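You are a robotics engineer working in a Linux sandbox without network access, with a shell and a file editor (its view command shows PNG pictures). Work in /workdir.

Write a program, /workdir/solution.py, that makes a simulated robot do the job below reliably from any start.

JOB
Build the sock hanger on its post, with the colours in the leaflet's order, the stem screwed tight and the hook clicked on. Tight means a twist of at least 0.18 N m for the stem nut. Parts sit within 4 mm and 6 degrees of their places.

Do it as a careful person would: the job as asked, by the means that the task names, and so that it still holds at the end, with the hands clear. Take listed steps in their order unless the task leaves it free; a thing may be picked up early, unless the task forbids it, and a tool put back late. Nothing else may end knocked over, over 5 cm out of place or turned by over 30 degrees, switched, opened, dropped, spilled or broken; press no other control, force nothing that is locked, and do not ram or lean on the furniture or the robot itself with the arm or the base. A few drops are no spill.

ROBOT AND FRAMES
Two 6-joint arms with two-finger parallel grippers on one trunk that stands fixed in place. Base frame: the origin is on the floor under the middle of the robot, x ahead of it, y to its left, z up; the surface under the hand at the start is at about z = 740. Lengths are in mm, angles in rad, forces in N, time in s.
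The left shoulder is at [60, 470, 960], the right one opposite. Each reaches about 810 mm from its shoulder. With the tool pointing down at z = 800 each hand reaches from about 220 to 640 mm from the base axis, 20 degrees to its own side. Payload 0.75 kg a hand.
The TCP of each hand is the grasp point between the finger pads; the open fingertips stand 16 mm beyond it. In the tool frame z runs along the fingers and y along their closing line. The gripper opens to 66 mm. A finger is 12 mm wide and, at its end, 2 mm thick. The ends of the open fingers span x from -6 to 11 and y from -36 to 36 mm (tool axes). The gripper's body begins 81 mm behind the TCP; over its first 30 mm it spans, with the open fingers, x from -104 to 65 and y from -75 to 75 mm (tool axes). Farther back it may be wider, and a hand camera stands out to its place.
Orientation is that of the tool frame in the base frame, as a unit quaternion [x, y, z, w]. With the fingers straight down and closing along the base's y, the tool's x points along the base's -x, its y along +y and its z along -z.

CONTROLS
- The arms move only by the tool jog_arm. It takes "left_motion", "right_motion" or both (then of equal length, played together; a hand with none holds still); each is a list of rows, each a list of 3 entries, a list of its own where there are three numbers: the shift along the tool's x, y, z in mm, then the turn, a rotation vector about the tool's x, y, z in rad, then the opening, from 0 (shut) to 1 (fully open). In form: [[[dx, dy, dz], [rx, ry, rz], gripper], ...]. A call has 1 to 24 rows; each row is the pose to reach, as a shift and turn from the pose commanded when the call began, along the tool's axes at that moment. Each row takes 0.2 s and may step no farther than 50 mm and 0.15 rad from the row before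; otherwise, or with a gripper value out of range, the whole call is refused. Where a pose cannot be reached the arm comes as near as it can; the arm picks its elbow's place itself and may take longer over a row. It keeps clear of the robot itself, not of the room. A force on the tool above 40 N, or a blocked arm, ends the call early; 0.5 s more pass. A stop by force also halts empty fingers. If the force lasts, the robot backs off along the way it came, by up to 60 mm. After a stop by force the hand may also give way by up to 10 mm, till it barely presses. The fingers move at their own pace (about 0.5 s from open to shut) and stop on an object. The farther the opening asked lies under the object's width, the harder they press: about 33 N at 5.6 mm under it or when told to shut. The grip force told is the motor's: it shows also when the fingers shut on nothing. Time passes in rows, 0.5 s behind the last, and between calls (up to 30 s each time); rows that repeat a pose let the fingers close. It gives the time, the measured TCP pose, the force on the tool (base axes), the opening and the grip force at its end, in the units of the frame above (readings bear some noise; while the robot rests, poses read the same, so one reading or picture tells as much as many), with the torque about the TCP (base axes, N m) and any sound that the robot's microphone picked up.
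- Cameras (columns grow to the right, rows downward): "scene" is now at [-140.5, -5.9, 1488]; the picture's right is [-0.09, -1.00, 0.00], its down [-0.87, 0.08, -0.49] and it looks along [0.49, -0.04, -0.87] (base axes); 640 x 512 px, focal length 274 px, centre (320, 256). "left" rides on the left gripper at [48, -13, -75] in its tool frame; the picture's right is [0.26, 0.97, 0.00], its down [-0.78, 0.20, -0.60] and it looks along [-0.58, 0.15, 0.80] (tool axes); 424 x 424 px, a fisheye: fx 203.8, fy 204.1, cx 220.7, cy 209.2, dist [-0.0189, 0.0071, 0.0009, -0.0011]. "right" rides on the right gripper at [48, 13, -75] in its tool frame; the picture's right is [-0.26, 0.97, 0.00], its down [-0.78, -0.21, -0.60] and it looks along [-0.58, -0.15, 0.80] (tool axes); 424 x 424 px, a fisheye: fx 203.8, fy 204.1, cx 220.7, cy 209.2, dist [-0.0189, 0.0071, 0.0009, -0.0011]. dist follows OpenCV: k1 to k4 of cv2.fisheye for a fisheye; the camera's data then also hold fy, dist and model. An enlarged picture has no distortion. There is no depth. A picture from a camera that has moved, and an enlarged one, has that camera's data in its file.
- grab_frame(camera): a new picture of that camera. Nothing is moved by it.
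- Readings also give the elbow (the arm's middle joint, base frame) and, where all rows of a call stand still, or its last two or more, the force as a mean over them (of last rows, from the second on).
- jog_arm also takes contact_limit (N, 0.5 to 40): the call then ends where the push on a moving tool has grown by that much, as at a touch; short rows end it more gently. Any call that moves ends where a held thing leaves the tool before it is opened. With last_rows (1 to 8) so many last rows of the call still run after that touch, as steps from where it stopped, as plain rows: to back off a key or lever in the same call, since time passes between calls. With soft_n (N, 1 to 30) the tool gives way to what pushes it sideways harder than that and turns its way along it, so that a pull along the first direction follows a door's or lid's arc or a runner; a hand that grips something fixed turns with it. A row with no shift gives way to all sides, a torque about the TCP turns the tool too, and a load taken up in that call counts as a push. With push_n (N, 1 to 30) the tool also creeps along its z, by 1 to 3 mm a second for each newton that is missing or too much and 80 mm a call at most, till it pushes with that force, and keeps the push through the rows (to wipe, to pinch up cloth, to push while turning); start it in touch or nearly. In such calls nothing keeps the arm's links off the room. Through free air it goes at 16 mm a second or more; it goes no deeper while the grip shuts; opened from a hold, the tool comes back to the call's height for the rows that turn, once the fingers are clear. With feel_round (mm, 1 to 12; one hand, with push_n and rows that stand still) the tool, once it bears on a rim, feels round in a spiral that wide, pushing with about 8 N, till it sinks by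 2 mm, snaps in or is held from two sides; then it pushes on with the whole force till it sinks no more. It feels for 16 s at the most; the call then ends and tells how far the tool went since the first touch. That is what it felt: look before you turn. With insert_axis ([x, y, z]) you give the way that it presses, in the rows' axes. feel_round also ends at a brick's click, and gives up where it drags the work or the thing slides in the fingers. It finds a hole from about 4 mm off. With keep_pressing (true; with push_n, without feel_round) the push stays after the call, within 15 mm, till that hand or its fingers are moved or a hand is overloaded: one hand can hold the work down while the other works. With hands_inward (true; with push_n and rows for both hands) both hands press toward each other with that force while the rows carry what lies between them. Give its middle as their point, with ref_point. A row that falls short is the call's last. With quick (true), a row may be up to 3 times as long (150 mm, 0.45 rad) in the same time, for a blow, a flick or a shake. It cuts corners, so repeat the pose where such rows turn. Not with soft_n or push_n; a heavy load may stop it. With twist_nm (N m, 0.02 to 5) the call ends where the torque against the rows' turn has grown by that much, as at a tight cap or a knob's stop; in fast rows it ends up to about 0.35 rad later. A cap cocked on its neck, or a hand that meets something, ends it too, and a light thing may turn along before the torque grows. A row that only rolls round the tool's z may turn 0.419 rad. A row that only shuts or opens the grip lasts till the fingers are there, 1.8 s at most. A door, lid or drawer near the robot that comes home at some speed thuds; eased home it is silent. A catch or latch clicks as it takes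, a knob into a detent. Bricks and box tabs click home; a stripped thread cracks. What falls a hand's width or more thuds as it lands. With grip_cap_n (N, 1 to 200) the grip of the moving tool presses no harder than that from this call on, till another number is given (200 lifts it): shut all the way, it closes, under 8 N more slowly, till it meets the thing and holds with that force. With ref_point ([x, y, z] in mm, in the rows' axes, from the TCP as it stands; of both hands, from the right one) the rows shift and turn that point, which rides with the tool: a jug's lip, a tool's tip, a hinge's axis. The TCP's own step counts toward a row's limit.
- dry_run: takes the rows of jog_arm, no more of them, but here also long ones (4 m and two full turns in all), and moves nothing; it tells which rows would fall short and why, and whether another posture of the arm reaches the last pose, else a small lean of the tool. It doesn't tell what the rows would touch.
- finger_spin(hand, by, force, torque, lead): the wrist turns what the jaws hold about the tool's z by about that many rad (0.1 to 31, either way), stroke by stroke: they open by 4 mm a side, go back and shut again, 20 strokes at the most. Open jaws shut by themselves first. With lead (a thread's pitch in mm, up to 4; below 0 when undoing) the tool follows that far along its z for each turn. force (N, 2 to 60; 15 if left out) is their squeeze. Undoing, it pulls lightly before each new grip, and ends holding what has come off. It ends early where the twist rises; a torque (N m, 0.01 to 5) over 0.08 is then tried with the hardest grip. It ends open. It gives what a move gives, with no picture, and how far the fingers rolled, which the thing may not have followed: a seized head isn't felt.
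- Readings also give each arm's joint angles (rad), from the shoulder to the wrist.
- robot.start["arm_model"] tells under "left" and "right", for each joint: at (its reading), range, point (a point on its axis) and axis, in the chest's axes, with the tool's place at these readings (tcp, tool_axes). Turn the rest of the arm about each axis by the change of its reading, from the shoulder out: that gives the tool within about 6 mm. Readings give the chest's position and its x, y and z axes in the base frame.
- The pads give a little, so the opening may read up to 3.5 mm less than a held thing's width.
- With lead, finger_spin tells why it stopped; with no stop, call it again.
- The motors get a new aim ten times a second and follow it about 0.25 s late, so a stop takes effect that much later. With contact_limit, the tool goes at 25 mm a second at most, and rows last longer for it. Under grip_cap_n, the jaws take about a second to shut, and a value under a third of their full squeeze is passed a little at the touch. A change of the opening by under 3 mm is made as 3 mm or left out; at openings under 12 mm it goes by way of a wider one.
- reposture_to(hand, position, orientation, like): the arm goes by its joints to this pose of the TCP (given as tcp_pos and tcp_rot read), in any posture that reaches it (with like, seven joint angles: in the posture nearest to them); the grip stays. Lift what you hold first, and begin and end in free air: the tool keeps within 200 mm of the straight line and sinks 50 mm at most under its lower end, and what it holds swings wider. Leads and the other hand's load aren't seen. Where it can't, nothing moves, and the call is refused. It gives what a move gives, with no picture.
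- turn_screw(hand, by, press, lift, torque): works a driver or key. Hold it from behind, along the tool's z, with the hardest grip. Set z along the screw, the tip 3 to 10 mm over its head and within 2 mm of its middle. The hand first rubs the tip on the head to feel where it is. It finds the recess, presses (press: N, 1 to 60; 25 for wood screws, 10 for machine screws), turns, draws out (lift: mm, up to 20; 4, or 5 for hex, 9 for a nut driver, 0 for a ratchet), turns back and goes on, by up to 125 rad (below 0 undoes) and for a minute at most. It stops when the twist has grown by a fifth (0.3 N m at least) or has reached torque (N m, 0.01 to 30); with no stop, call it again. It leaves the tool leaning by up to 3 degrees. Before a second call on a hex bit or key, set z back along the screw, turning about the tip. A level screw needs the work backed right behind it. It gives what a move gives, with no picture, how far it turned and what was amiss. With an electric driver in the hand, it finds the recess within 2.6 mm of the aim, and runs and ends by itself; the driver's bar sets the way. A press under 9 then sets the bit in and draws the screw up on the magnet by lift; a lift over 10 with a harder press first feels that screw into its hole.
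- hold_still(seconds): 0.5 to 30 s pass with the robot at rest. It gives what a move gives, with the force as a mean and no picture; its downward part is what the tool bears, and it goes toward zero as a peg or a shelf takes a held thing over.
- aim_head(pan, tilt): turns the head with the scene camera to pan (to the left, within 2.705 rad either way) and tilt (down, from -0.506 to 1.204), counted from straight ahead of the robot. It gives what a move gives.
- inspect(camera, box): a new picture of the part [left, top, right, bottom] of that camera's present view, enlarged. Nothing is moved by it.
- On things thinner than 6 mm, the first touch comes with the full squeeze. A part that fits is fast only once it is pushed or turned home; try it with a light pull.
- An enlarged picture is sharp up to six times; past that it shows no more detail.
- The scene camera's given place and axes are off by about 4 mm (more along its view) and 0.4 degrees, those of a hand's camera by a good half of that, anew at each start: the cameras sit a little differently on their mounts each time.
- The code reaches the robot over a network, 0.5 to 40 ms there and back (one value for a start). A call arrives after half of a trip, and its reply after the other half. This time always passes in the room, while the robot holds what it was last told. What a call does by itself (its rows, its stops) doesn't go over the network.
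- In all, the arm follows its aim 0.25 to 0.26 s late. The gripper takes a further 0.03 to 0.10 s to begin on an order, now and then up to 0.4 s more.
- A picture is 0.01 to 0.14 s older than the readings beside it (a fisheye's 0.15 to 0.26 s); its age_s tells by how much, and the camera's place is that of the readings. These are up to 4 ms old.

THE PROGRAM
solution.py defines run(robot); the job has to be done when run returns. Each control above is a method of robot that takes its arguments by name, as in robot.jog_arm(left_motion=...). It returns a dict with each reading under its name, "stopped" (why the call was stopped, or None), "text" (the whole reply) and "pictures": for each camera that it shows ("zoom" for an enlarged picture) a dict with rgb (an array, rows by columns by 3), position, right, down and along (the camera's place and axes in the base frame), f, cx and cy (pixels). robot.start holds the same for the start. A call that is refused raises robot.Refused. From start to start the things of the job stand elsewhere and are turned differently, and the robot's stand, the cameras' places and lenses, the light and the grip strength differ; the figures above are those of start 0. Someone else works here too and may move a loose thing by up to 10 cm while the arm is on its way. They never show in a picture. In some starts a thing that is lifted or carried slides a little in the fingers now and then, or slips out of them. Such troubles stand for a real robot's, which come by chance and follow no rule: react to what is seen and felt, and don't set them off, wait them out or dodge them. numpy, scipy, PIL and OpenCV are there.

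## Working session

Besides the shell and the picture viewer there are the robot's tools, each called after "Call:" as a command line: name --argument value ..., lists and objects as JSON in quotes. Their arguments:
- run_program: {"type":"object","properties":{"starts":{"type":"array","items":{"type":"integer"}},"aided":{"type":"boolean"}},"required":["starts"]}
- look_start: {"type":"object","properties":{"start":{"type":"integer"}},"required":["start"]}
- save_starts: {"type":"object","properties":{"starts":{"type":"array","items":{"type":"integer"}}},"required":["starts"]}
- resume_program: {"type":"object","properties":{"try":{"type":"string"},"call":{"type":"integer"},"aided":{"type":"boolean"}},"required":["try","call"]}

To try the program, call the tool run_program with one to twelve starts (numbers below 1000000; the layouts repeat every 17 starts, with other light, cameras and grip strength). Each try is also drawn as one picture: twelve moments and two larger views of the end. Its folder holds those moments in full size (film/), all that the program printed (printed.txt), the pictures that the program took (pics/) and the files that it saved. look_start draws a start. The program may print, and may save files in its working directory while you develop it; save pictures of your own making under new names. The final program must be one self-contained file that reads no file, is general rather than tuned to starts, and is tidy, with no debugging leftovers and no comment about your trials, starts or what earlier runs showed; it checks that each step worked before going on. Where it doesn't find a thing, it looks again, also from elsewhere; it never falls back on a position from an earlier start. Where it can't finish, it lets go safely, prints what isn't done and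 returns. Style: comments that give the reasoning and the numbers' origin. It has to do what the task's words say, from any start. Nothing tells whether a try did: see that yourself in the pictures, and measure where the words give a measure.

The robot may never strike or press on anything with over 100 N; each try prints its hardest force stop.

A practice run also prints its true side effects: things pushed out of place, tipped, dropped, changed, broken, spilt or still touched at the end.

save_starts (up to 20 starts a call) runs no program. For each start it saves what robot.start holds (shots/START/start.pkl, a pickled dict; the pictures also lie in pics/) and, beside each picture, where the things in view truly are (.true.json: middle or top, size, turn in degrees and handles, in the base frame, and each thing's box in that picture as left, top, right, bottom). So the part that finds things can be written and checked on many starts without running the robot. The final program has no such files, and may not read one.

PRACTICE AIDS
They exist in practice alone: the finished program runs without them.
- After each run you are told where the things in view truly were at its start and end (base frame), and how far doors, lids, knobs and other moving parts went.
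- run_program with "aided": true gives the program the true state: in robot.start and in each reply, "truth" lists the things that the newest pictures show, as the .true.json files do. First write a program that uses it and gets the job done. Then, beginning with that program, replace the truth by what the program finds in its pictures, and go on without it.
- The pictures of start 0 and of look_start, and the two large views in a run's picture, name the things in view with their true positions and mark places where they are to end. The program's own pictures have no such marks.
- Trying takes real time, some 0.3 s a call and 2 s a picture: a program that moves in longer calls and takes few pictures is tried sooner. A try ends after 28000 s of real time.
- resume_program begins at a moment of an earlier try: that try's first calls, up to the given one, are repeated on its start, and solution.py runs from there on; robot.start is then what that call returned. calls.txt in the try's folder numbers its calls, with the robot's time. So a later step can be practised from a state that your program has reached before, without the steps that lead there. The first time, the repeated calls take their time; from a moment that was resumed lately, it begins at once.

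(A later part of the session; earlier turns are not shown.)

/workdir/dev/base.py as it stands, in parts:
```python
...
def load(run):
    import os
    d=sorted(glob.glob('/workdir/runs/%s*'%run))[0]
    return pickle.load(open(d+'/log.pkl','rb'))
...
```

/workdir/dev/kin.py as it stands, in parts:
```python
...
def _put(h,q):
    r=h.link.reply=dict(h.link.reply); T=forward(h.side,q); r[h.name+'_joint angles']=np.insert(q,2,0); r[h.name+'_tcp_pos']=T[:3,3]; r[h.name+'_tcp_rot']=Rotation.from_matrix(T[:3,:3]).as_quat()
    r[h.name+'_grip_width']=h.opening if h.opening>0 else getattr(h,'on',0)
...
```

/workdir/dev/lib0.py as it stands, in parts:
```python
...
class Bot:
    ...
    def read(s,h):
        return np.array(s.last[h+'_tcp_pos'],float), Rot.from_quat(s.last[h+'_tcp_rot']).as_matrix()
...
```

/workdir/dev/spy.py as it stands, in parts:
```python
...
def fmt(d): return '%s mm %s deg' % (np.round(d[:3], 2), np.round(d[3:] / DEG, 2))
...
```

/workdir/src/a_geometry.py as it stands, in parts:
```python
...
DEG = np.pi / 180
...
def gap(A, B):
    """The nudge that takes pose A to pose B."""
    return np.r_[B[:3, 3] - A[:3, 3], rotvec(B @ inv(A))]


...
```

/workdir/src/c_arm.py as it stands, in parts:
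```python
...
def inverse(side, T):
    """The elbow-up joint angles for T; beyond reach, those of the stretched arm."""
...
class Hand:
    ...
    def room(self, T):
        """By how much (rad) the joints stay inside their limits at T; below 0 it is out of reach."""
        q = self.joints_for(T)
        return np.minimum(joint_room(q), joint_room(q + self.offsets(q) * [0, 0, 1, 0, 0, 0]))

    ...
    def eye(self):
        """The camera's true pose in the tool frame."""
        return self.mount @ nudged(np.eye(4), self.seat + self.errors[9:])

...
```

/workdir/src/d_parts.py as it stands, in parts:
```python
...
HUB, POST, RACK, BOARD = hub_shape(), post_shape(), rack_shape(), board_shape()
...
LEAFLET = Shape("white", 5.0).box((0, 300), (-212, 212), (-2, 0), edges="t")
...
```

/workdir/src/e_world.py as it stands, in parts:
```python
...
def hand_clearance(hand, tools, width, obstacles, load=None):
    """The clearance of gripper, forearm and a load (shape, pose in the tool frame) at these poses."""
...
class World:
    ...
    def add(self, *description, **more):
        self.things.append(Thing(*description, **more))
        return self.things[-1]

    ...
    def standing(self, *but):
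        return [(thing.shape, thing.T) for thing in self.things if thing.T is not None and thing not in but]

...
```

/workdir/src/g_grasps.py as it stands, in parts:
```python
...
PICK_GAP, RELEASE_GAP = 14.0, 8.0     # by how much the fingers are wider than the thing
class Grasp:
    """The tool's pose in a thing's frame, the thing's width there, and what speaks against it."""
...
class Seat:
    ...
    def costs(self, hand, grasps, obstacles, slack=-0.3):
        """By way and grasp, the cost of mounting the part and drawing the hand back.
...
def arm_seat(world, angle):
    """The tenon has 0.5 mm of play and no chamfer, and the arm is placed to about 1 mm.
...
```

```bash
cd /workdir; cat src/i_*.py src/j_*.py
```

```text
# ---------------------------------------------------------------------------
# Mounting the parts
# ---------------------------------------------------------------------------

def height(seat, T):
    return float((inv(seat.T) @ T)[2, 3])


def present(world, hand, seat, attempt=0):
    """Hold the load over its seat, with the other hand watching. Returns the way in, another at each attempt."""
    thing, mate = hand.load, world.other(hand)
    costs = seat.costs(hand, [hand.grasp], world.standing(), 1.0)[:, 0]
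    ways = seat.ways[np.argsort(costs)[:max(1, (costs < costs.min() + 0.9).sum())]]
    way = ways[attempt % len(ways)]
    say('way', np.argsort(costs)[attempt % len(ways)], np.sort(costs)[:len(ways)])  # DEV
    tools = way @ inv(thing.held)
    if norm((mate.at - seat.T)[:3, 3]) < 170:
        world.park(mate)
    world.go(hand, tools[0])
    watch(world, hand, thing, way[[0, -1]], np.array([tools[0], tools[-1], tools[-1] @ shift(z=-APPROACH)]))
    return way


def take_aim(world, hand, seat, part):
    """Measure and correct until the load hangs at this pose, just clear of its seat."""
    thing = hand.load
    for _ in range(4):
        if not measure(world, hand, thing, seat):
            raise Trouble(f"the cameras do not find the {thing.name} over its seat")
        target = part @ inv(thing.held)
        off = norm(gap(hand.at @ thing.held, part)[:3])
        if off > 3:
            hand.follow(hand.line(target, 6))
        hand.settle(target, 0.6)
        if off < 3:
            break


def drive(hand, path):
    """Go along a path of joint angles in touch with the work."""
    stopped = hand.play(hand.leading(path)[0])
    if stopped:
        raise Trouble(f"the {hand.name} arm was stopped: {stopped}")


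def press(hand, start, *tools):
    """Go slowly through these poses. The arm is soft: 3 mm too far presses with 2 N."""
    drive(hand, np.vstack([hand.line(T, 2, before) for before, T in zip((start,) + tools, tools)]))


def insert(world, hand, seat):
    """Lead the load into its seat, as far as it goes with a light push."""
    thing = hand.load

    def caught():
        return measure(world, hand, thing, seat) and height(seat, hand.at @ thing.held) < seat.mouth - 5

    for attempt in range(5):
        way = present(world, hand, seat, attempt)
        take_aim(world, hand, seat, way[1])
        press(hand, *way[1:-1] @ inv(thing.held))
        say('  deep', fmt(gap(np.eye(4), inv(seat.T) @ hand.at @ thing.held)))  # DEV
        if caught():
            break
        if thing not in world.arms:                       # a round hole can be found by feel
            hand.relax()
            hand.send([hand.commanded()] * 2, push_n=6, feel_round=3, insert_axis=(-hand.commanded()[2, :3]).tolist())
            say('  felt', hand.link.reply['text'][-300:])  # DEV
            if caught():
                break
        hand.follow(hand.line(way[0] @ inv(thing.held), 6))
    else:
        raise Trouble(f"the {thing.name} does not go into its place")
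    press(hand, hand.at, shift(z=-4) @ way[-1] @ inv(thing.held))
    thing.mounted = True
    thing.T = shift(z=max(0.0, height(seat, hand.at @ thing.held)) - height(seat, way[-1])) @ way[-1]


def come_over(world, thing, seat, grasps):
    """Bring the best suited hand 12 mm above one of these grasps of a mounted part, and measure there.

    Returns the hand and the grasp.
    """
    costs = [pick_costs(hand, thing.T, grasps, world.standing(thing)) for hand in world.hands]
    h, k = np.unravel_index(np.argmin(costs), np.shape(costs))
    if np.isinf(costs[h][k]):
        raise Trouble(f"no hand can get at the {thing.name} in its place")
    hand, grasp = world.hands[h], grasps[k]
    above = shift(z=12) @ thing.T @ grasp.T
    world.park(world.other(hand))
    hand.opening = grasp.width and grasp.width + PICK_GAP
    world.go(hand, above @ shift(z=-30))
    hand.follow(hand.line(above, 10))
    watch(world, hand, thing, thing.T[None], np.array([above, thing.T @ grasp.T, above @ shift(z=-APPROACH)]))
    measure(world, hand, thing, seat)
    hand.settle(shift(z=12) @ thing.T @ grasp.T, 1.0)
    return hand, grasp


def seen_home(world, hand, thing, seat, tolerance):
    seen = measure(world, hand, thing, seat)
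    say('  seated', thing.name, seen, fmt(gap(np.eye(4), inv(seat.T) @ thing.T)))  # DEV
    return seen and height(seat, thing.T) < tolerance


def press_home(world, hand, thing, seat):
    """A bar or disc that stands proud would hold the nut up: press it down with shut fingertips."""
    if hand.load is thing:
        let_go(hand)
    pokes, tolerance = (DISC_POKES, 2.0) if thing is world.disc else (ARM_POKES, 1.2)
    for overshoot in (6, 10, 16):
        if seen_home(world, hand, thing, seat, tolerance):
            return
        hand = come_over(world, thing, seat, pokes)[0]
        above = hand.at
        press(hand, above, shift(z=-12 - height(seat, thing.T) - overshoot) @ above)
        hand.follow(hand.line(above @ shift(z=-25), 10))
    if not seen_home(world, hand, thing, seat, tolerance):
        raise Trouble(f"the {thing.name} is not all the way down")


PITCH, THREAD = 1.25, 8.0     # an M8 thread; the nut takes it up over the last 8 mm
TIGHT = 0.18 + 0.05           # the twist asked for (N m), and what a reading of it may be off
STROKE_STEP = 8 * DEG         # just under the most that one row may turn


def plan_stroke(world, nut):
    """The hand and the tool's poses for the longest clockwise stroke round the nut.

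    No hand reaches the nut from straight above, so the tool leans and swings round it.
    """
    turns, best = np.arange(2 * np.pi, -2 * np.pi, -STROKE_STEP), (None, [])
    for hand, grasp in itertools.product(world.hands, SCREW_GRASPS):
        tools = nut.T @ rot_z(turns) @ grasp.T
        q = hand.joints_for(tools)
        able = (hand.room(tools) > 0.08) & (hand.room(tools @ shift(z=-40)) > -0.05) & (q[:, 4] > 0.4)
        able[1:] &= np.abs(np.diff(q, axis=0)).max(1) < 0.45
        able[able] = hand_clearance(hand, tools[able], grasp.width + 18, world.standing(nut)) > 6
        for ok, run in itertools.groupby(range(len(turns)), able.item):
            run = list(run)
            if ok and len(run) > len(best[1]):
                best = hand, tools[run]
    if len(best[1]) < 5:
        raise Trouble("no hand can turn the stem nut")
    return best


def stroke(hand, tools, steps):
    """Swing through the tool's poses in so many steps, and give the torque about the vertical after each.

    It bears down a little, so that the thread takes.
    """
    for part in np.array_split(hand.joints_for(shift(z=-2) @ tools[1:]), steps):
        drive(hand, part)
        yield hand.told("wrist_torque")[2]


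def screw_tight(world, hand, nut, seat):
    """Screw the nut down stroke by stroke, the last of them in small steps, until it is tight."""
    if hand.load is nut:
        let_go(hand)
    left = height(seat, nut.T) if measure(world, hand, nut, seat) else 0.0
    nut.T = seat.T @ shift(z=THREAD / 2)
    hand, tools = plan_stroke(world, nut)
    steps, wide = len(tools) - 1, 2 * NUT_RADIUS + 18
    lead = PITCH * steps * STROKE_STEP / (2 * np.pi)
    world.park(world.other(hand))
    hand.opening = wide
    world.go(hand, tools[0] @ shift(z=-40))
    hand.follow(hand.line(tools[0], 10))
    say('stroke', hand.name, len(tools), 'lean %.0f' % (angle_between(tools[0][:3, 2], -EZ) / DEG), 'left %.1f' % left)  # DEV
    # The torque that is read has the joints' friction in it, alike in every stroke. An empty stroke tells it.
    frictions = list(stroke(hand, tools, steps))
    say('  frictions', np.array(frictions))  # DEV
    for _ in range(int((THREAD + 3) / lead)):
        drive(hand, hand.joints_for(tools[-2::-1]))
        hand.settle(tools[0], 1.5, 1)
        hand.grip(0)
        if not hand.shut_on(2 * NUT_RADIUS):
            raise Trouble("the fingers missed the stem nut")
        left, twists = left - lead, [0.0]
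        idle = frictions if left < 1 else frictions[-1:]
        for torque, friction in zip(stroke(hand, tools, len(idle)), idle):
            twists.append(torque - friction)
            if min(twists[-2:]) > TIGHT:                  # two readings, since one alone may be a stray
                break
        say('  twists %.1f' % left, np.array(twists[1:]), hand.width, (hand.at - tools[-1])[:3, 3])  # DEV
        hand.grip(wide)
        if min(twists[-2:]) > TIGHT:
            break
    else:
        raise Trouble("the stem nut does not come tight")
    nut.T = seat.T
    hand.follow(hand.line(hand.at @ shift(z=-30), 10))
    watch(world, hand, nut, nut.T[None], hand.at[None])
    if not seen_home(world, hand, nut, seat, 2.0):
        raise Trouble("the stem nut is not down on the disc")
    nut.T = seat.T
    print(f"The stem nut is down, and tightened with {twists[-1]:.2f} N m.")


def push_until_click(hand, seat, give):
    """Push down ever harder, until the click or until the fingers have slid by give mm; then let go."""
    q, z = hand.joints, hand.at[2, 3]
    for force in range(6, 31, 3):                         # a push fit takes 5 to about 25 N
        stopped = hand.bear(q, -force * EZ, seat.T[:3, 3])
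        say('  push', force, hand.at[:3, 3] - hand.pose_at(q)[:3, 3], hand.told('force'), hand.width)  # DEV
        if stopped or hand.link.reply.get("heard") or hand.at[2, 3] < z - give:
            break
    hand.relax()
    let_go(hand)


def click_on(world, hand, hook, seat):
    """A pinch on the cap slides at about 20 N. If that is too little, the fingers stand on the cap."""
    def clicked():
        return seen_home(world, hand, hook, seat, 2.0) and "snap" in world.link.heard

    if hand.load is hook:
        push_until_click(hand, seat, 3.5)
    if not clicked():
        hand, grasp = come_over(world, hook, seat, SHOULDER_GRASPS)
        hand.follow(hand.line(shift(z=2) @ hook.T @ grasp.T, 5))
        hand.grip(0)
        press(hand, hand.at, shift(z=-5) @ hand.at)
        push_until_click(hand, seat, 8)
        if not clicked():
            raise Trouble("the hook has not clicked on")


# ---------------------------------------------------------------------------
# The job, and getting over mishaps
# ---------------------------------------------------------------------------

def regroup(world):
    """After a mishap: note what has left the fingers, and get both hands clear of the work."""
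    world.link.call("hold_still", seconds=1)
    for hand in world.hands:
        if hand.load and hand.shut_on(hand.grasp.width) and not hand.load.mounted:
            hand.follow(hand.line(raised(hand, hand.at, 25), 8))
        else:
            let_go(hand)
    for hand in world.hands:
        if hand.load is None:
            world.park(hand)


def persist(world, step, *arguments):
    """Do a step, and after a mishap take it up again from the state that things are then in."""
    for tries in range(5, -1, -1):
        try:
            if tries < 5:
                regroup(world)
            return step(world, *arguments)
        except Trouble as trouble:
            say('TROUBLE', trouble); snap(world, 'trouble')  # DEV
            if not tries:
                raise
            print(f"Trying again, since {trouble}.")


def mount(world, thing, seat, finish):
    """Bring a part into its seat, unless it is there already, and finish it off."""
    hand = world.hands[0]
    if not thing.mounted:
        hand = fetch(world, thing, seat)
        world.link.heard = ""
        insert(world, hand, seat)
    finish(world, hand, thing, seat)
    snap(world, thing.name + ' done')  # DEV


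def pair_off(world, colour, angle):
    """Both arms of a colour, each with the socket that it is the easier to bring to."""
    arms = [arm for arm in world.arms if arm.shape is ARMS[colour]]
    seats = [arm_seat(world, angle + turn) for turn in (0, np.pi)]

    def cost(order):
        plans = [plan_for(world, arm, seat) for arm, seat in zip(arms, order)]
        return sum(plan.cost if plan else 100 for plan in plans)

    return zip(arms, min((seats, seats[::-1]), key=cost))


def top_parts(world):
    """Disc, nut and hook in the leaflet's order, each with its seat and what finishes it off."""
    hub, disc, nut, level = world.hub, world.disc, world.nut, BOSS_TOP + DISC_TOP
    return [(disc, peg_seat(world, BOSS_TOP, STUD_TOP, 0, [hub]), press_home),
            (nut, peg_seat(world, level, STUD_TOP, THREAD, [disc, hub]), screw_tight),
            (world.hook, peg_seat(world, level + NUT_COLLAR, level + NUT_TOP, 2, [nut, disc]), click_on)]


def build(world, done):
    colours = persist(world, survey)
    snap(world, 'surveyed', colours=colours)  # DEV
    for thing, seat, _ in top_parts(world):
        persist(world, clear_away, thing, seat)
    for colour, angle in colours:
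        for arm, seat in pair_off(world, colour, angle):
            persist(world, mount, arm, seat, press_home)
            done.append(arm)
    for thing, seat, finish in top_parts(world):
        persist(world, mount, thing, seat, finish)
        done.append(thing)


def withdraw(world):
    """Set down whatever is still held, and take both hands away."""
    if any(hand.load for hand in world.hands):
        regroup(world)
    for hand in world.hands:
        if hand.load:
            set_aside(world, hand)
    for hand in world.hands:
        world.park(hand)


def run(robot):
    robot = Counted(robot)  # DEV
    world, done = World(robot), []
    WORLD.append(world)  # DEV
    for step, arguments in ((build, [done]), (functools.partial(persist, step=withdraw), [])):
        try:
            step(world, *arguments)
        except Trouble as trouble:
            print(f"Giving up, since {trouble}.")
    missing = [thing.name for thing in (*world.arms, world.disc, world.nut, world.hook) if thing not in done]
    print("Not done: " + ", ".join(missing) if missing else "The sock hanger is built.")
    say('END', missing); save()  # DEV
```

```bash
cd /workdir; cat dev/spy.py dev/resume.py dev/base.py dev/showm.py; cat dev/build.py; cat dev/k1.py dev/kin.py | head -220
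```

```text
# ---- development logging ----
import pickle
np.set_printoptions(precision=2, suppress=True, linewidth=200)
LOG = []
def note(tag, **k): LOG.append(dict(tag=tag, **k))
def pack(v):
    d = {k: x for k, x in v.__dict__.items() if k not in ('smooth', '_likeness', 'hiders')}
    d['own'] = [(WORLD[0].hands[int(norm(WORLD[0].hands[1].at - T) < 1e-6)].width, T) for _, T in v.hiders]
    d['rgb'] = v.rgb.astype(np.uint8)
    return d
def fmt(d): return '%s mm %s deg' % (np.round(d[:3], 2), np.round(d[3:] / DEG, 2))
def save(): pickle.dump(LOG, open('log.pkl', 'wb'))
WORLD = []
SAY = open('say.txt', 'w', 1)
def say(*a): print('%4.0f' % WORLD[0].link.reply['time_s'], *a, file=SAY)
def gname(g):
    z = g.T[:3, 2]; p = apply(g.T, [3, 0, 10]); return '[%.0f,%.0f/%+.0f%s]' % (p[0], p[2], np.arctan2(z[0], -z[2]) / DEG, 't' if g.T[0, 0] < 0 else 'o')
class Counted:
    """Counts the robot's calls, so that a try can be resumed."""
    def __init__(s, robot, start=None, n=0): s.robot, s.start, s.Refused, s.n = robot, start or robot.start, robot.Refused, n
    def __getattr__(s, name):
        def call(**k):
            r = getattr(s.robot, name)(**k); s.n += 1
            if name not in ('inspect', 'grab_frame'): s.last = s.n
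            return r
        return call
HAND_KEYS = ('errors', 'fix', 'lead', 'command', 'opening', 'seat', 'mount')
def snap(W, label, **more):
    R = W.link.robot
    start = {k: v for k, v in R.start.items() if k not in ('pictures', 'text', 'truth')}
    start['pictures'] = {c: {**p, 'rgb': np.shape(p['rgb'])} for c, p in R.start['pictures'].items()}
    note('snap', label=label, call=R.n, start=start, head_fix=W.head_fix, more=more, time=W.link.reply['time_s'],
         things=[(t.name, t.T, t.held, t.mounted) for t in W.things],
         hands=[({k: np.copy(getattr(h, k)) if getattr(h, k) is not None else None for k in HAND_KEYS}, h.load and W.things.index(h.load), h.grasp and dict(h.grasp.__dict__)) for h in W.hands])
    save()
def restore(robot, S):
    start = dict(S['start']); start['pictures'] = {c: {**p, 'rgb': np.zeros(p['rgb'], np.uint8)} for c, p in start['pictures'].items()}
    W = World(Counted(robot, start, S['call'])); WORLD.append(W); W.head_fix = S['head_fix']
    for name, *_ in S['things'][len(W.things):]: W.add(name, dict(post=POST, leaflet=LEAFLET, rack=RACK, board=BOARD)[name])
    for t, row in zip(W.things, S['things']): t.T, t.held, t.mounted = row[1:]
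    for h, (d, load, grasp) in zip(W.hands, S['hands']):
        h.__dict__.update(d); h.opening = float(h.opening); h.load = load and W.things[load]; h.grasp = grasp and Grasp(**grasp)
    W.link.call('hold_still', seconds=0.5)
    return W
# resume.py RUN LABEL experiment.py : build with the snapshot embedded as STATE
import sys, glob, pickle, base64, zlib, subprocess
d = sorted(glob.glob('/workdir/runs/%s*' % sys.argv[1]))[0]
snaps = [e for e in pickle.load(open(d + '/log.pkl', 'rb')) if e['tag'] == 'snap']
print([(e['label'], e['call'], round(e['time'])) for e in snaps])
S = [e for e in snaps if e['label'] == sys.argv[2]][-1]
open('/tmp/state.py', 'w').write("\nimport base64, zlib\nSTATE = pickle.loads(zlib.decompress(base64.b64decode(%r)))\n" % base64.b64encode(zlib.compress(pickle.dumps(S))))
subprocess.run(['python3', '/workdir/dev/build.py', '/workdir/dev/spy.py', '/tmp/state.py', sys.argv[3]], check=True)
print('try', d.split('/')[-1], 'call', S['call']); print(''.join(open(d + '/calls.txt').readlines()[max(0, S['call'] - 2):S['call'] + 1]))
import glob, pickle, json, sys, time
for _f in sorted(glob.glob('/workdir/src/[a-y]_*.py')): exec(compile(open(_f).read(),_f,'exec'))
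np.set_printoptions(precision=2, suppress=True, linewidth=200)
def draw(view, items, hiders=(), sc=1):
    im=view.rgb.astype(np.uint8)[:,:,::-1].copy()
    if sc!=1: im=cv2.resize(im,None,fx=sc,fy=sc,interpolation=cv2.INTER_CUBIC)
    for shape,T in items:
        t=Trace(shape,T,view,hiders)
        for (u,v),k in zip((t.uv+0.5)*sc-0.5,t.kind):
            cv2.circle(im,(int(u*16),int(v*16)),12,[(255,0,0),(0,0,255),(0,255,0)][k],-1,cv2.LINE_AA,4)
    return im
def sheet(ims,cols,out='/workdir/pics/m.png',sc=1):
    ims=[cv2.resize(i,None,fx=sc,fy=sc,interpolation=cv2.INTER_AREA) for i in ims] if sc!=1 else ims
    H=max(i.shape[0] for i in ims);W=max(i.shape[1] for i in ims); rows=(len(ims)+cols-1)//cols
    g=np.zeros((rows*H,cols*W,3),np.uint8)
    for k,i in enumerate(ims): g[k//cols*H:k//cols*H+i.shape[0],k%cols*W:k%cols*W+i.shape[1]]=i
    cv2.imwrite(out,g)
def label(im,t):
    cv2.putText(im,t,(3,16),0,0.55,(0,0,0),3); cv2.putText(im,t,(3,16),0,0.55,(0,255,255),1); return im
def reading(r,h): return pose(Rotation.from_quat(r[h+'_tcp_rot']).as_matrix(), r[h+'_tcp_pos'])
def fmt(d): return '%s mm %s deg'%(np.round(d[:3],2),np.round(d[3:]/DEG,2))
def measure(make, x0, data, iters=4, sigma=1.5, hiders=None):
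    """data: list of [views, T]; shape parameters x and poses are fitted together"""
    x=np.array(x0,float)
    for it in range(iters):
        S=make(x); A=np.eye(len(x))*1e-2; b=np.zeros(len(x))
        for n,d in enumerate(data):
            hd=hiders[n] if hiders else ()
            f=refine(S,d[1],d[0],d[1],d[2] if len(d)>2 else spread(10,10),hd,sigmas=(4,2,sigma)); d[1]=f.T
            Js=[];Gs=[];es=[];ws=[]
            for v in d[0]:
                t=Trace(S,f.T,v,hd)
                if len(t.P)<5: continue
                t.search(10); off,sure,J=t.residuals(f.T,sigma*(2 if it<iters-2 else 1))
                G=np.zeros((len(off),len(x)))
                for k in range(len(x)):
                    y=x.copy(); y[k]+=0.01
                    P2=make(y).edges(apply(inv(f.T),v.camera[:3,3]))[0] if False else CACHE(make,y).edges(apply(inv(f.T),v.camera[:3,3]))[0]
                    from scipy.spatial import cKDTree
                    dd,ii=cKDTree(P2).query(t.P); dP=(P2[ii]-t.P)/0.01; dP[dd>0.05]=0
                    G[:,k]=((dP@f.T[:3,:3].T)*J[:,:3]).sum(1)
                Js.append(J);Gs.append(G);es.append(off);ws.append(sure)
            J=np.vstack(Js);G=np.vstack(Gs);e=np.concatenate(es);w=np.concatenate(ws)[:,None]
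            Hp=np.linalg.inv(J.T@(J*w)+np.linalg.inv(d[2] if len(d)>2 else spread(10,10)))
            A+=G.T@(G*w)-G.T@(J*w)@Hp@J.T@(G*w); b+=G.T@(w[:,0]*e)-G.T@(J*w)@Hp@J.T@(w[:,0]*e)
        x+=np.linalg.solve(A,b)
    print('x',x,'sd',np.sqrt(np.diag(np.linalg.inv(A))))
    return x
_c={}
def CACHE(make,y):
    k=(id(make),tuple(y))
    if k not in _c: _c[k]=make(y)
    return _c[k]
def unpack(d):
    v=View.__new__(View); v.__dict__.update(d); v.rgb=d['rgb'].astype(np.float32); v.smooth=cv2.GaussianBlur(v.rgb,(0,0),0.9); v._likeness={}; v.hiders=[(gripper_shape(round(w)),T) for w,T in d.get('own',[])]; return v
def load(run):
    import os
    d=sorted(glob.glob('/workdir/runs/%s*'%run))[0]
    return pickle.load(open(d+'/log.pkl','rb'))
def scatter(series,W=420,H=330,title=''):
    im=np.full((H,W,3),255,np.uint8); A=np.vstack([np.c_[x,y] for x,y,c in series if len(x)]); lo,hi=A.min(0),A.max(0); lo,hi=lo-(hi-lo)*.05-1e-6,hi+(hi-lo)*.05+1e-6
    P=lambda x,y:(int((x-lo[0])/(hi[0]-lo[0])*W),int(H-(y-lo[1])/(hi[1]-lo[1])*H))
    for k in(0,1):
        st=10**np.floor(np.log10((hi[k]-lo[k])/3)); st*=5 if (hi[k]-lo[k])/st>20 else 2 if (hi[k]-lo[k])/st>10 else 1
        for t in np.arange(np.ceil(lo[k]/st),hi[k]/st)*st:
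            a,b=(P(t,lo[1]),P(t,hi[1])) if k==0 else (P(lo[0],t),P(hi[0],t))
            cv2.line(im,a,b,(120,)*3 if abs(t)<1e-9 else (220,)*3); cv2.putText(im,'%g'%t,(a[0]+1,a[1]-2),0,.38,(0,0,0))
    for x,y,c in series:
        for a,b in zip(x,y): cv2.circle(im,P(a,b),3,c,-1)
    cv2.putText(im,title,(40,14),0,.5,(0,0,0)); cv2.rectangle(im,(0,0),(W-1,H-1),(0,0,0)); return im

def note(*a,**k): pass
def pack(v): return None
def say(*a): pass
exec(open('/workdir/dev/base.py').read())
# showm.py run slice [scale cols]: measure views with the fitted edges
def shape_of(n): return ARMS[n.split()[0]] if 'peg arm' in n else {'hub':HUB,'disc':DISC,'stem nut':NUT,'hook':HOOK,'post':POST,'rack':RACK,'board':BOARD,'leaflet':LEAFLET,'furniture':FURNITURE}[n]
if __name__=='__main__':
  L=load(sys.argv[1]); E=[(i,e) for i,e in enumerate(L) if e['tag']=='measure']; print(len(E)); ims=[]
  for i,e in (eval('E[%s]'%sys.argv[2]) if ':' in sys.argv[2] else [E[int(k)] for k in sys.argv[2].split(',')]):
    v=unpack(e['view']); x=e['x']; c=e['centre']; ride=x[e['k']]
    items=[(shape_of(e['name']),nudged(e['part'],x[0]*e.get('held',1)+x[2]-ride,c))]+[(shape_of(n),nudged(T,-ride,c)) for n,T in e['things'] if n in e['refs']]
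    hid=[(gripper_shape(round(e['widths'][0])),nudged(e['own'],x[0]-ride,c)),(gripper_shape(round(e['widths'][1])),nudged(e['mate'],x[1]-ride,c))]+[(shape_of(n),nudged(T,-ride,c)) for n,T in e['things'][1:] if T is not None and n not in e['refs']]
    im=v.rgb.astype(np.uint8)[:,:,::-1].copy(); im=cv2.resize(im,None,fx=1.5,fy=1.5,interpolation=cv2.INTER_CUBIC)
    for b,(S,T) in enumerate(items):
        t=Trace(S,T,v,hid+items[:b]+items[b+1:])
        for (u,w),k in zip((t.uv+0.5)*1.5-0.5,t.kind): cv2.circle(im,(int(u*16),int(w*16)),12,[(255,0,0),(0,0,255),(0,255,0)][k],-1,cv2.LINE_AA,4)
    ims.append(label(im,str(i)))
  sheet(ims,int(sys.argv[4]) if len(sys.argv)>4 else 2,sc=float(sys.argv[3]) if len(sys.argv)>3 else 1)
# build.py [extra files]: the development build; build.py final: the program as handed in
import glob, sys
final = sys.argv[1:] == ['final']
files = sorted(glob.glob('/workdir/src/[a-y]_*.py')) + ([] if final else sys.argv[1:] or ['/workdir/dev/spy.py'])
text = ''.join(open(f).read() for f in files)
if final:
    text = ''.join(line for line in text.splitlines(True) if not line.rstrip().endswith('# DEV'))
open('/workdir/solution.py', 'w').write(text)
compile(text, 'solution.py', 'exec')
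exec(open('/workdir/dev/kin.py').read())
VERBOSE=len(sys.argv)>2
for n in eval(sys.argv[1]):
    W=surveyed(n); t=time.time(); ROWS[0]=0; done=[]
    try:
        build(W,done); withdraw(W)
        print(n,'ok rows',ROWS[0],'%.0fs'%(time.time()-t),flush=True)
    except Trouble as e: print(n,'TROUBLE',e,len(done),'%.0fs'%(time.time()-t),flush=True)
exec(open('/workdir/dev/fake.py').read())
# kinematic stand-in: moves succeed exactly, cameras confirm the belief
VERBOSE=False; ROWS=[0]
def say(*a):
    if VERBOSE: print('   ',*a)
def _put(h,q):
    r=h.link.reply=dict(h.link.reply); T=forward(h.side,q); r[h.name+'_joint angles']=np.insert(q,2,0); r[h.name+'_tcp_pos']=T[:3,3]; r[h.name+'_tcp_rot']=Rotation.from_matrix(T[:3,:3]).as_quat()
    r[h.name+'_grip_width']=h.opening if h.opening>0 else getattr(h,'on',0)
def _follow(h,path,**o):
    path=np.array(path); ROWS[0]+=len(path)+4
    if joint_room(path).min()<-0.12: print('      ROOM',h.name,joint_room(path).min(),path[joint_room(path).argmin()])
    _put(h,path[-1])
Hand.follow=_follow
Hand.play=lambda h,aims,**o:_follow(h,aims)
Hand.leading=lambda h,path:(path,0)
Hand.settle=lambda h,T,*a:_put(h,h.joints_for(T))
def _grip(h,o): h.opening=o; _put(h,h.joints)
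Hand.grip=_grip
Hand.look=lambda h,*a:None
def locate(shape,T,*a,**k): return Fit(T,0.8,100)
def measure(world,hand,thing,seat):
    if thing is not hand.load and hand.opening==0 and thing in world.arms: thing.T=seat.T@rot_y(DROOP); say('poked by',hand.name)
    if thing is world.hook and thing is not hand.load: HK.append(1); world.link.heard='snap'*(len(HK)>1); thing.T=shift(z=-height(seat,thing.T))@thing.T
    return True
_close=close_on
def close_on(hand,thing,T,grasp): hand.on=grasp.width-1; r=_close(hand,thing,T,grasp); hand.on=0 if r is None else hand.on; return r

HK=[]
def snap(*a,**k): pass
Link.call=lambda s,*a,**k:s.reply
Hand.shut_on=lambda h,w:True
Hand.bear=lambda *a:None
Hand.relax=lambda h:None
SN=[0]
def stroke(hand,tools,steps):
    SN[0]+=1; drive(hand,hand.joints_for(tools[1:]))
    if SN[0]==1: print('    stroke',hand.name,len(tools),'lean %.0f'%(angle_between(tools[0][:3,2],-EZ)/DEG))
    for k in range(steps): yield float(SN[0]>6)
def survey(W):
    SN[0]=0; HK.clear()
    for h in W.hands: W.park(h)
    return [('blue', 90*DEG), ('green', 135*DEG), ('yellow', 0.0), ('pink', 45*DEG)]
```

```bash
cd /workdir; ls -la --time-style=full-iso runs/023_start109 runs/023_start105 runs/022_start1 | head -60; grep -n -i "trouble\|plan\|way" runs/023_start109/say.txt | tail -50
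```

```text
runs/022_start1:
total 2132
drwxr-xr-x  4 agent agent    4096 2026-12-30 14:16:11.472733439 +0000 .
drwxr-xr-x 53 agent agent    4096 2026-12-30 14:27:18.216761561 +0000 ..
-rw-r--r--  1 agent agent    8672 1970-01-01 00:00:00.000000000 +0000 calls.txt
drwxr-xr-x  2 agent agent    4096 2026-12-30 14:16:11.464733439 +0000 film
-rw-r--r--  1 agent agent  944872 1970-01-01 00:00:00.000000000 +0000 film.png
-rw-r--r--  1 agent agent 1090498 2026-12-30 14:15:57.587331619 +0000 log.pkl
drwxr-xr-x  2 agent agent    4096 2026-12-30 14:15:26.925602858 +0000 pics
-rw-r--r--  1 agent agent       0 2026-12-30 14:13:55.632737491 +0000 printed.txt
-rw-r--r--  1 agent agent    3065 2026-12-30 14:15:57.584517447 +0000 say.txt
-rw-r--r--  1 agent agent  108296 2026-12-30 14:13:55.340708812 +0000 solution.py

runs/023_start105:
total 124080
drwxr-xr-x  4 agent agent      4096 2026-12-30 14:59:14.296842378 +0000 .
drwxr-xr-x 53 agent agent      4096 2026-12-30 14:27:18.216761561 +0000 ..
-rw-r--r--  1 agent agent     21966 1970-01-01 00:00:00.000000000 +0000 calls.txt
drwxr-xr-x  2 agent agent      4096 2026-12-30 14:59:13.900842362 +0000 film
-rw-r--r--  1 agent agent   1320470 1970-01-01 00:00:00.000000000 +0000 film.png
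-rw-r--r--  1 agent agent 125522312 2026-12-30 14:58:45.068841145 +0000 log.pkl
drwxr-xr-x  2 agent agent     20480 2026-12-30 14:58:22.301112089 +0000 pics
-rw-r--r--  1 agent agent       701 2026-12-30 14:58:44.985281874 +0000 printed.txt
-rw-r--r--  1 agent agent     25440 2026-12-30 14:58:44.985281874 +0000 say.txt
-rw-r--r--  1 agent agent    111400 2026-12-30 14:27:18.222714307 +0000 solution.py

runs/023_start109:
total 51164
drwxr-xr-x  4 agent agent     4096 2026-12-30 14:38:02.048788717 +0000 .
drwxr-xr-x 53 agent agent     4096 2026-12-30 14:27:18.216761561 +0000 ..
-rw-r--r--  1 agent agent     8344 1970-01-01 00:00:00.000000000 +0000 calls.txt
drwxr-xr-x  2 agent agent     4096 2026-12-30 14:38:01.900788711 +0000 film
-rw-r--r--  1 agent agent  1346021 1970-01-01 00:00:00.000000000 +0000 film.png
-rw-r--r--  1 agent agent 50875622 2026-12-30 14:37:41.276787841 +0000 log.pkl
drwxr-xr-x  2 agent agent    12288 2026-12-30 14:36:34.818332425 +0000 pics
-rw-r--r--  1 agent agent      348 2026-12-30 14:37:41.254526574 +0000 printed.txt
-rw-r--r--  1 agent agent     9420 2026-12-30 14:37:41.254526574 +0000 say.txt
-rw-r--r--  1 agent agent   111400 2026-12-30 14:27:17.003711695 +0000 solution.py
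13:  56 plan disc left [0,13/+21t] 1.9 
16:  79 plan stem nut right [-2,7/+112t] 6.1 
19: 108 plan blue peg arm left [3,9/+0t] 1.4 
22: 122 way 4 [0.79 0.99 1.12 1.19 1.29 1.51 1.59]
31: 168 plan blue peg arm right [3,9/-40t] 1.9 
34: 182 way 0 [1.04 1.09 1.33 1.38 1.39 1.43 1.84 1.89]
42: 225 plan green peg arm left [3,9/-15o] 1.8 
45: 244 way 0 [0.98 0.98 1.18 1.18 1.29 1.29 1.49 1.49 1.78 1.78]
53: 286 plan green peg arm right [96,7/-30t] 3.8 [3,9/+25t]
58: 320 way 1 [1.64 1.64 2.36 2.36]
66: 353 plan yellow peg arm right [3,9/-40t] 2.4 
69: 374 way 4 [1.45 1.58 1.65 1.78 2.25]
77: 417 plan yellow peg arm left [3,9/+15o] 2.5 
80: 431 way 5 [1.66 1.91 1.92 2.46]
88: 470 plan pink peg arm right [3,9/-30t] 2.5 
90: 477 plan pink peg arm right [25,9/-35t] 3.9 
93: 489 way 0 [1.9  2.7  2.76]
101: 537 plan pink peg arm left [3,9/-5t] 2.5 
104: 552 way 0 [inf]
105: 563 TROUBLE no free way for the left hand
106: 571 way 0 [inf]
107: 572 TROUBLE no free way for the left hand
108: 581 way 0 [inf]
109: 582 TROUBLE no free way for the left hand
110: 590 way 0 [inf]
111: 592 TROUBLE no free way for the left hand
112: 600 way 0 [inf]
113: 602 TROUBLE no free way for the left hand
114: 610 way 0 [inf]
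115: 611 TROUBLE no free way for the left hand
```

```bash
cd /workdir; sed -n 85,116p runs/023_start109/say.txt; cat dev/fake.py; cat > dev/t16.py <<'E'
exec(open('/workdir/dev/base.py').read())
exec(open('/workdir/dev/spy.py').read().replace("SAY = open('say.txt', 'w', 1)","SAY=sys.stdout"))
L=load(sys.argv[1]); S=[e for e in L if e['tag']=='snap']
print([(e['label'],e['call']) for e in S])
E
python3 dev/t16.py 023_start109
```

```text
 463 measure [0.74 0.63 0.52 0.71] [ 82  77  42 138] tool [-0.25  0.49  0.46] mm [0.28 0.44 0.24] deg part [ 0.02 -0.03  0.51] mm [-0.31  0.56 -0.06] deg
 470 measure [0.78 0.75 0.76 0.68] [104  80 131 146] tool [ 0.02  0.1  -0.26] mm [-0.2   0.38  0.88] deg part [ 0.55  0.6  -1.55] mm [-0.6   1.46 -0.02] deg
 470   seated yellow peg arm True [0.63 0.57 0.67] mm [-0.62  1.46 -0.04] deg
 470 plan pink peg arm right [3,9/-30t] 2.5 
 477 sight pink peg arm 2 0.76 [ 0.17  0.39 -3.2 ] mm [ 1.1  -1.38  0.16] deg
 477 plan pink peg arm right [25,9/-35t] 3.9 
 481 sight pink peg arm 2 0.77 [-1.2  -0.73 -0.91] mm [ 0.64 -1.03  0.14] deg
 487 close right width 10.8 [-0.43  0.39 -0.08] mm [-0.07  0.01  0.03] deg
 489 way 0 [1.9  2.7  2.76]
 503 watch [285  15 200  90] 2.8
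 512 measure [0.62 0.76 0.77 0.63] [ 82 133 135 139] tool [-1.24 -0.48 -0.54] mm [-0.03  0.59 -0.04] deg part [1.24 0.57 2.92] mm [ 1.04 -0.97  0.57] deg
 518 measure [0.59 0.68 0.77 0.69] [ 83  89 129 127] tool [-0.05  0.18  0.06] mm [-0.01 -0.01  0.05] deg part [-0.8  -0.94  0.44] mm [-1.03  0.63 -0.06] deg
 529   deep [-1.62  0.81 12.1 ] mm [0.17 0.32 0.04] deg
 530 measure [0.61 0.7  0.74 0.71] [ 75  60  90 115] tool [-1.08  0.47 -0.19] mm [-0.02 -0.01  0.15] deg part [-0.36 -1.25 -1.58] mm [-2.82  1.13 -0.13] deg
 537 measure [0.72 0.7  0.7  0.72] [ 92  89  80 116] tool [-0.61  0.24 -0.36] mm [ 0.08 -0.03 -0.01] deg part [-0.17 -0.73  0.12] mm [ 0.93 -1.01 -0.17] deg
 537   seated pink peg arm True [0.63 0.41 0.13] mm [ 0.04  1.37 -0.16] deg
 537 plan pink peg arm left [3,9/-5t] 2.5 
 546 sight pink peg arm 2 0.77 [-2.19 -2.62  2.92] mm [-0.35  0.26  0.33] deg
 550 close left width 10.8 [ 0.38 -0.25  0.76] mm [-0.34  0.12  0.16] deg
 552 way 0 [inf]
 563 TROUBLE no free way for the left hand
 571 way 0 [inf]
 572 TROUBLE no free way for the left hand
 581 way 0 [inf]
 582 TROUBLE no free way for the left hand
 590 way 0 [inf]
 592 TROUBLE no free way for the left hand
 600 way 0 [inf]
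 602 TROUBLE no free way for the left hand
 610 way 0 [inf]
 611 TROUBLE no free way for the left hand
 630 END ['pink peg arm', 'disc', 'stem nut', 'hook']
exec(open('/workdir/dev/base.py').read())
class FakeRobot:
    class Refused(Exception): pass
    def __init__(s,n): s.start=pickle.load(open('/workdir/shots/%d/start.pkl'%n,'rb'))
def layout(n):
    W=World(FakeRobot(n)); W.things=W.things[:1]; things=[]
    for f in glob.glob('/workdir/shots/%d/pics/*.true.json'%n):
        for t in json.load(open(f))['things']:
            if not any(t['name']==u['name'] and t['centre']==u['centre'] for u in things): things.append(t)
    W.arms=[]
    for t in things:
        x,y,z=t['centre']; a=t['yaw']*DEG; n_=t['name']
        if 'peg arm' in n_:
            c=n_.split()[0]; T=shift(x,y,0)@rot_z(a)@shift(-66)@RACK_RESTS[0][0]
            W.arms.append(W.add(c,ARMS[c],T,grasps=ARM_GRASPS)); W.add('rack',RACK,T@rot_y(-2*DEG))
        elif 'hub' in n_: W.hub=W.add('hub',HUB,shift(x,y,823)); W.add('post',POST,W.hub.T); W.add('leaflet',LEAFLET,shift(x+215,y,740)@LEAFLET_LEAN)
        elif 'disc' in n_: W.disc=W.add('disc',DISC,shift(x,y,740),DISC_RESTS,DISC_GRASPS)
        elif 'nut' in n_: W.nut=W.add('nut',NUT,shift(x,y)@rot_z(a+np.pi)@shift(-33)@NUT_RESTS[0][0],NUT_RESTS,NUT_GRASPS)
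        elif 'hook' in n_: W.hook=W.add('hook',HOOK,shift(x,y,z-747)@rot_z(a-np.pi/2)@shift(-45)@HOOK_RESTS[0][0],HOOK_RESTS,HOOK_GRASPS)
        elif 'board' in n_: W.add('board',BOARD,shift(x,y,740)@rot_z(a+np.pi/2))
    return W
def gname(g): 
    z=g.T[:3,2]; p=apply(g.T,[3,0,10]); return 'x%.0f/%+.0f%s'%(p[0],np.arctan2(z[0],-z[2])/DEG,'t' if g.T[0,0]<0 else 'o')

def surveyed(n):
    W=World(FakeRobot(n)); D=pickle.load(open('/workdir/dev/worlds.pkl','rb'))[n]; k=len(W.things)
    for th,(name,T) in zip(W.things,D): th.T=T
    for name,T in D[k:]: W.add(name,dict(post=POST,leaflet=LEAFLET,rack=RACK,board=BOARD)[name],T)
    return W
[('surveyed', 33), ('blue peg arm done', 105), ('blue peg arm done', 143), ('green peg arm done', 180), ('green peg arm done', 228), ('yellow peg arm done', 268), ('yellow peg arm done', 307), ('pink peg arm done', 352), ('trouble', 364), ('trouble', 370), ('trouble', 376), ('trouble', 382), ('trouble', 388), ('trouble', 394)]
```

View /workdir/runs/023_start109/film.png

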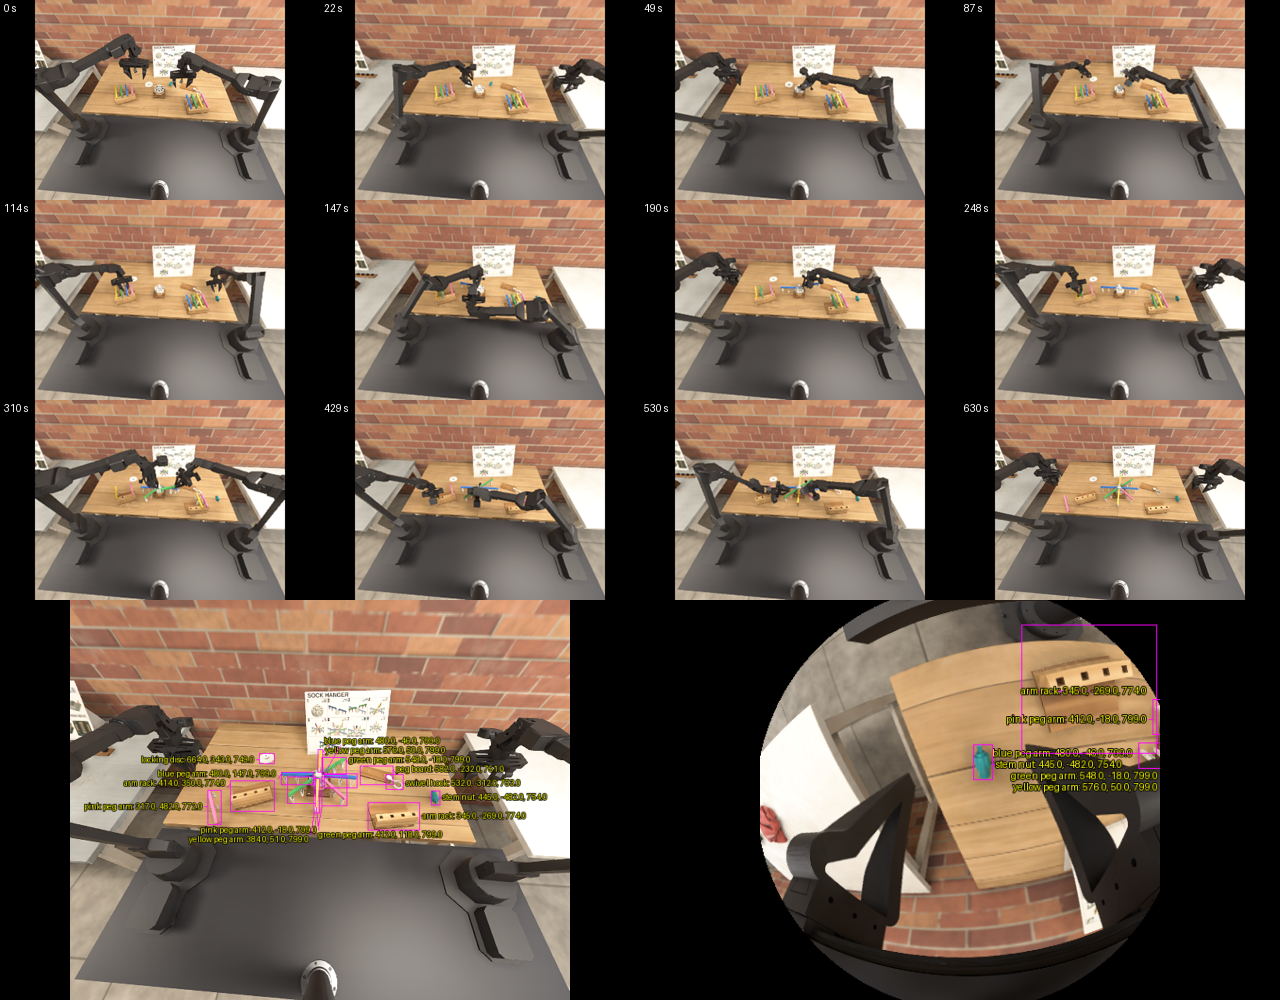

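```bash
cd /workdir; cat > dev/off.py <<'E'
# offline restore of a snapshot, with the kinematic stand-in
exec(open('/workdir/dev/kin.py').read())
def offline(run,label,k=-1):
    L=load(run); S=[e for e in L if e['tag']=='snap' and e['label']==label][k]
    class R:
        class Refused(Exception): pass
    R.start=dict(S['start']); R.start['pictures']={c:{**p,'rgb':np.zeros(p['rgb'],np.uint8)} for c,p in R.start['pictures'].items()}
    W=World(R); W.head_fix=S['head_fix']
    for name,*_ in S['things'][len(W.things):]: W.add(name,dict(post=POST,leaflet=LEAFLET,rack=RACK,board=BOARD)[name])
    for t,row in zip(W.things,S['things']): t.T,t.held,t.mounted=row[1:4]
    for h,(d,ld,g) in zip(W.hands,S['hands']):
        h.__dict__.update(d); h.opening=float(h.opening); h.load=ld and W.things[ld]; h.grasp=g and Grasp(**g)
        if h.command is not None: _put(h,inverse(h.side,h.command))
    return W
E
cat > dev/t16.py <<'E'
exec(open('/workdir/dev/off.py').read())
for lab in ('pink peg arm done','trouble'):
  W=offline('023_start109',lab,0); h=W.hands[0]
  W2=offline('023_start109','trouble',0); g=W2.hands[0].grasp
  print(lab,fmt(gap(np.eye(4),h.fix)))
  for ang in (45,):
    seat=arm_seat(W,ang*DEG); obs=W.standing(*[a for a in W.arms if not a.mounted])
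    tools=np.swapaxes(seat.ways,0,1)[:,:,None]@g.T[None]
    print(' room',h.room(tools[...,0,:,:]).min(0))
    print(' costs',seat.costs(h,[g],obs,1.0)[:,0])
    h.fix=np.eye(4); print(' costs nofix',seat.costs(h,[g],obs,1.0)[:,0])
    print(' clear',[hand_clearance(h,tools[k,:,0],g.width+RELEASE_GAP,obs) for k in (-1,1)])
E
export OMP_NUM_THREADS=1 OPENBLAS_NUM_THREADS=1; python3 dev/t16.py
```

```text
pink peg arm done [-15.4  19.3   3.9] mm [ 0.85  0.88 -0.73] deg
 room [-0.14 -0.14 -0.14 -0.14  0.07  0.07  0.07  0.07 -0.14 -0.14 -0.14 -0.14  0.07  0.07  0.07  0.07]
 costs [ inf  inf  inf  inf 1.86  inf 2.66  inf  inf  inf  inf  inf 2.06  inf 2.86  inf]
 costs nofix [inf inf inf inf inf inf inf inf inf inf inf inf inf inf inf inf]
 clear [array([0.5 , 3.52, 0.5 , 3.52, 0.5 , 3.52, 0.5 , 3.52, 0.5 , 3.52, 0.5 , 3.52, 0.5 , 3.52, 0.5 , 3.52]), array([11.62, 11.62, 12.57, 12.57, 11.8 , 11.8 , 12.78, 12.78, 13.18, 13.18, 13.56, 13.56, 13.43, 13.43, 13.81, 13.81])]
trouble [0. 0. 0.] mm [0. 0. 0.] deg
 room [-0.14 -0.14 -0.14 -0.14  0.03  0.03  0.03  0.03 -0.14 -0.14 -0.14 -0.14  0.03  0.03  0.03  0.03]
 costs [inf inf inf inf inf inf inf inf inf inf inf inf inf inf inf inf]
 costs nofix [inf inf inf inf inf inf inf inf inf inf inf inf inf inf inf inf]
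 clear [array([0.5 , 3.52, 0.5 , 3.52, 0.5 , 3.52, 0.5 , 3.52, 0.5 , 3.52, 0.5 , 3.52, 0.5 , 3.52, 0.5 , 3.52]), array([11.62, 11.62, 12.57, 12.57, 11.8 , 11.8 , 12.78, 12.78, 13.18, 13.18, 13.56, 13.56, 13.43, 13.43, 13.81, 13.81])]
```

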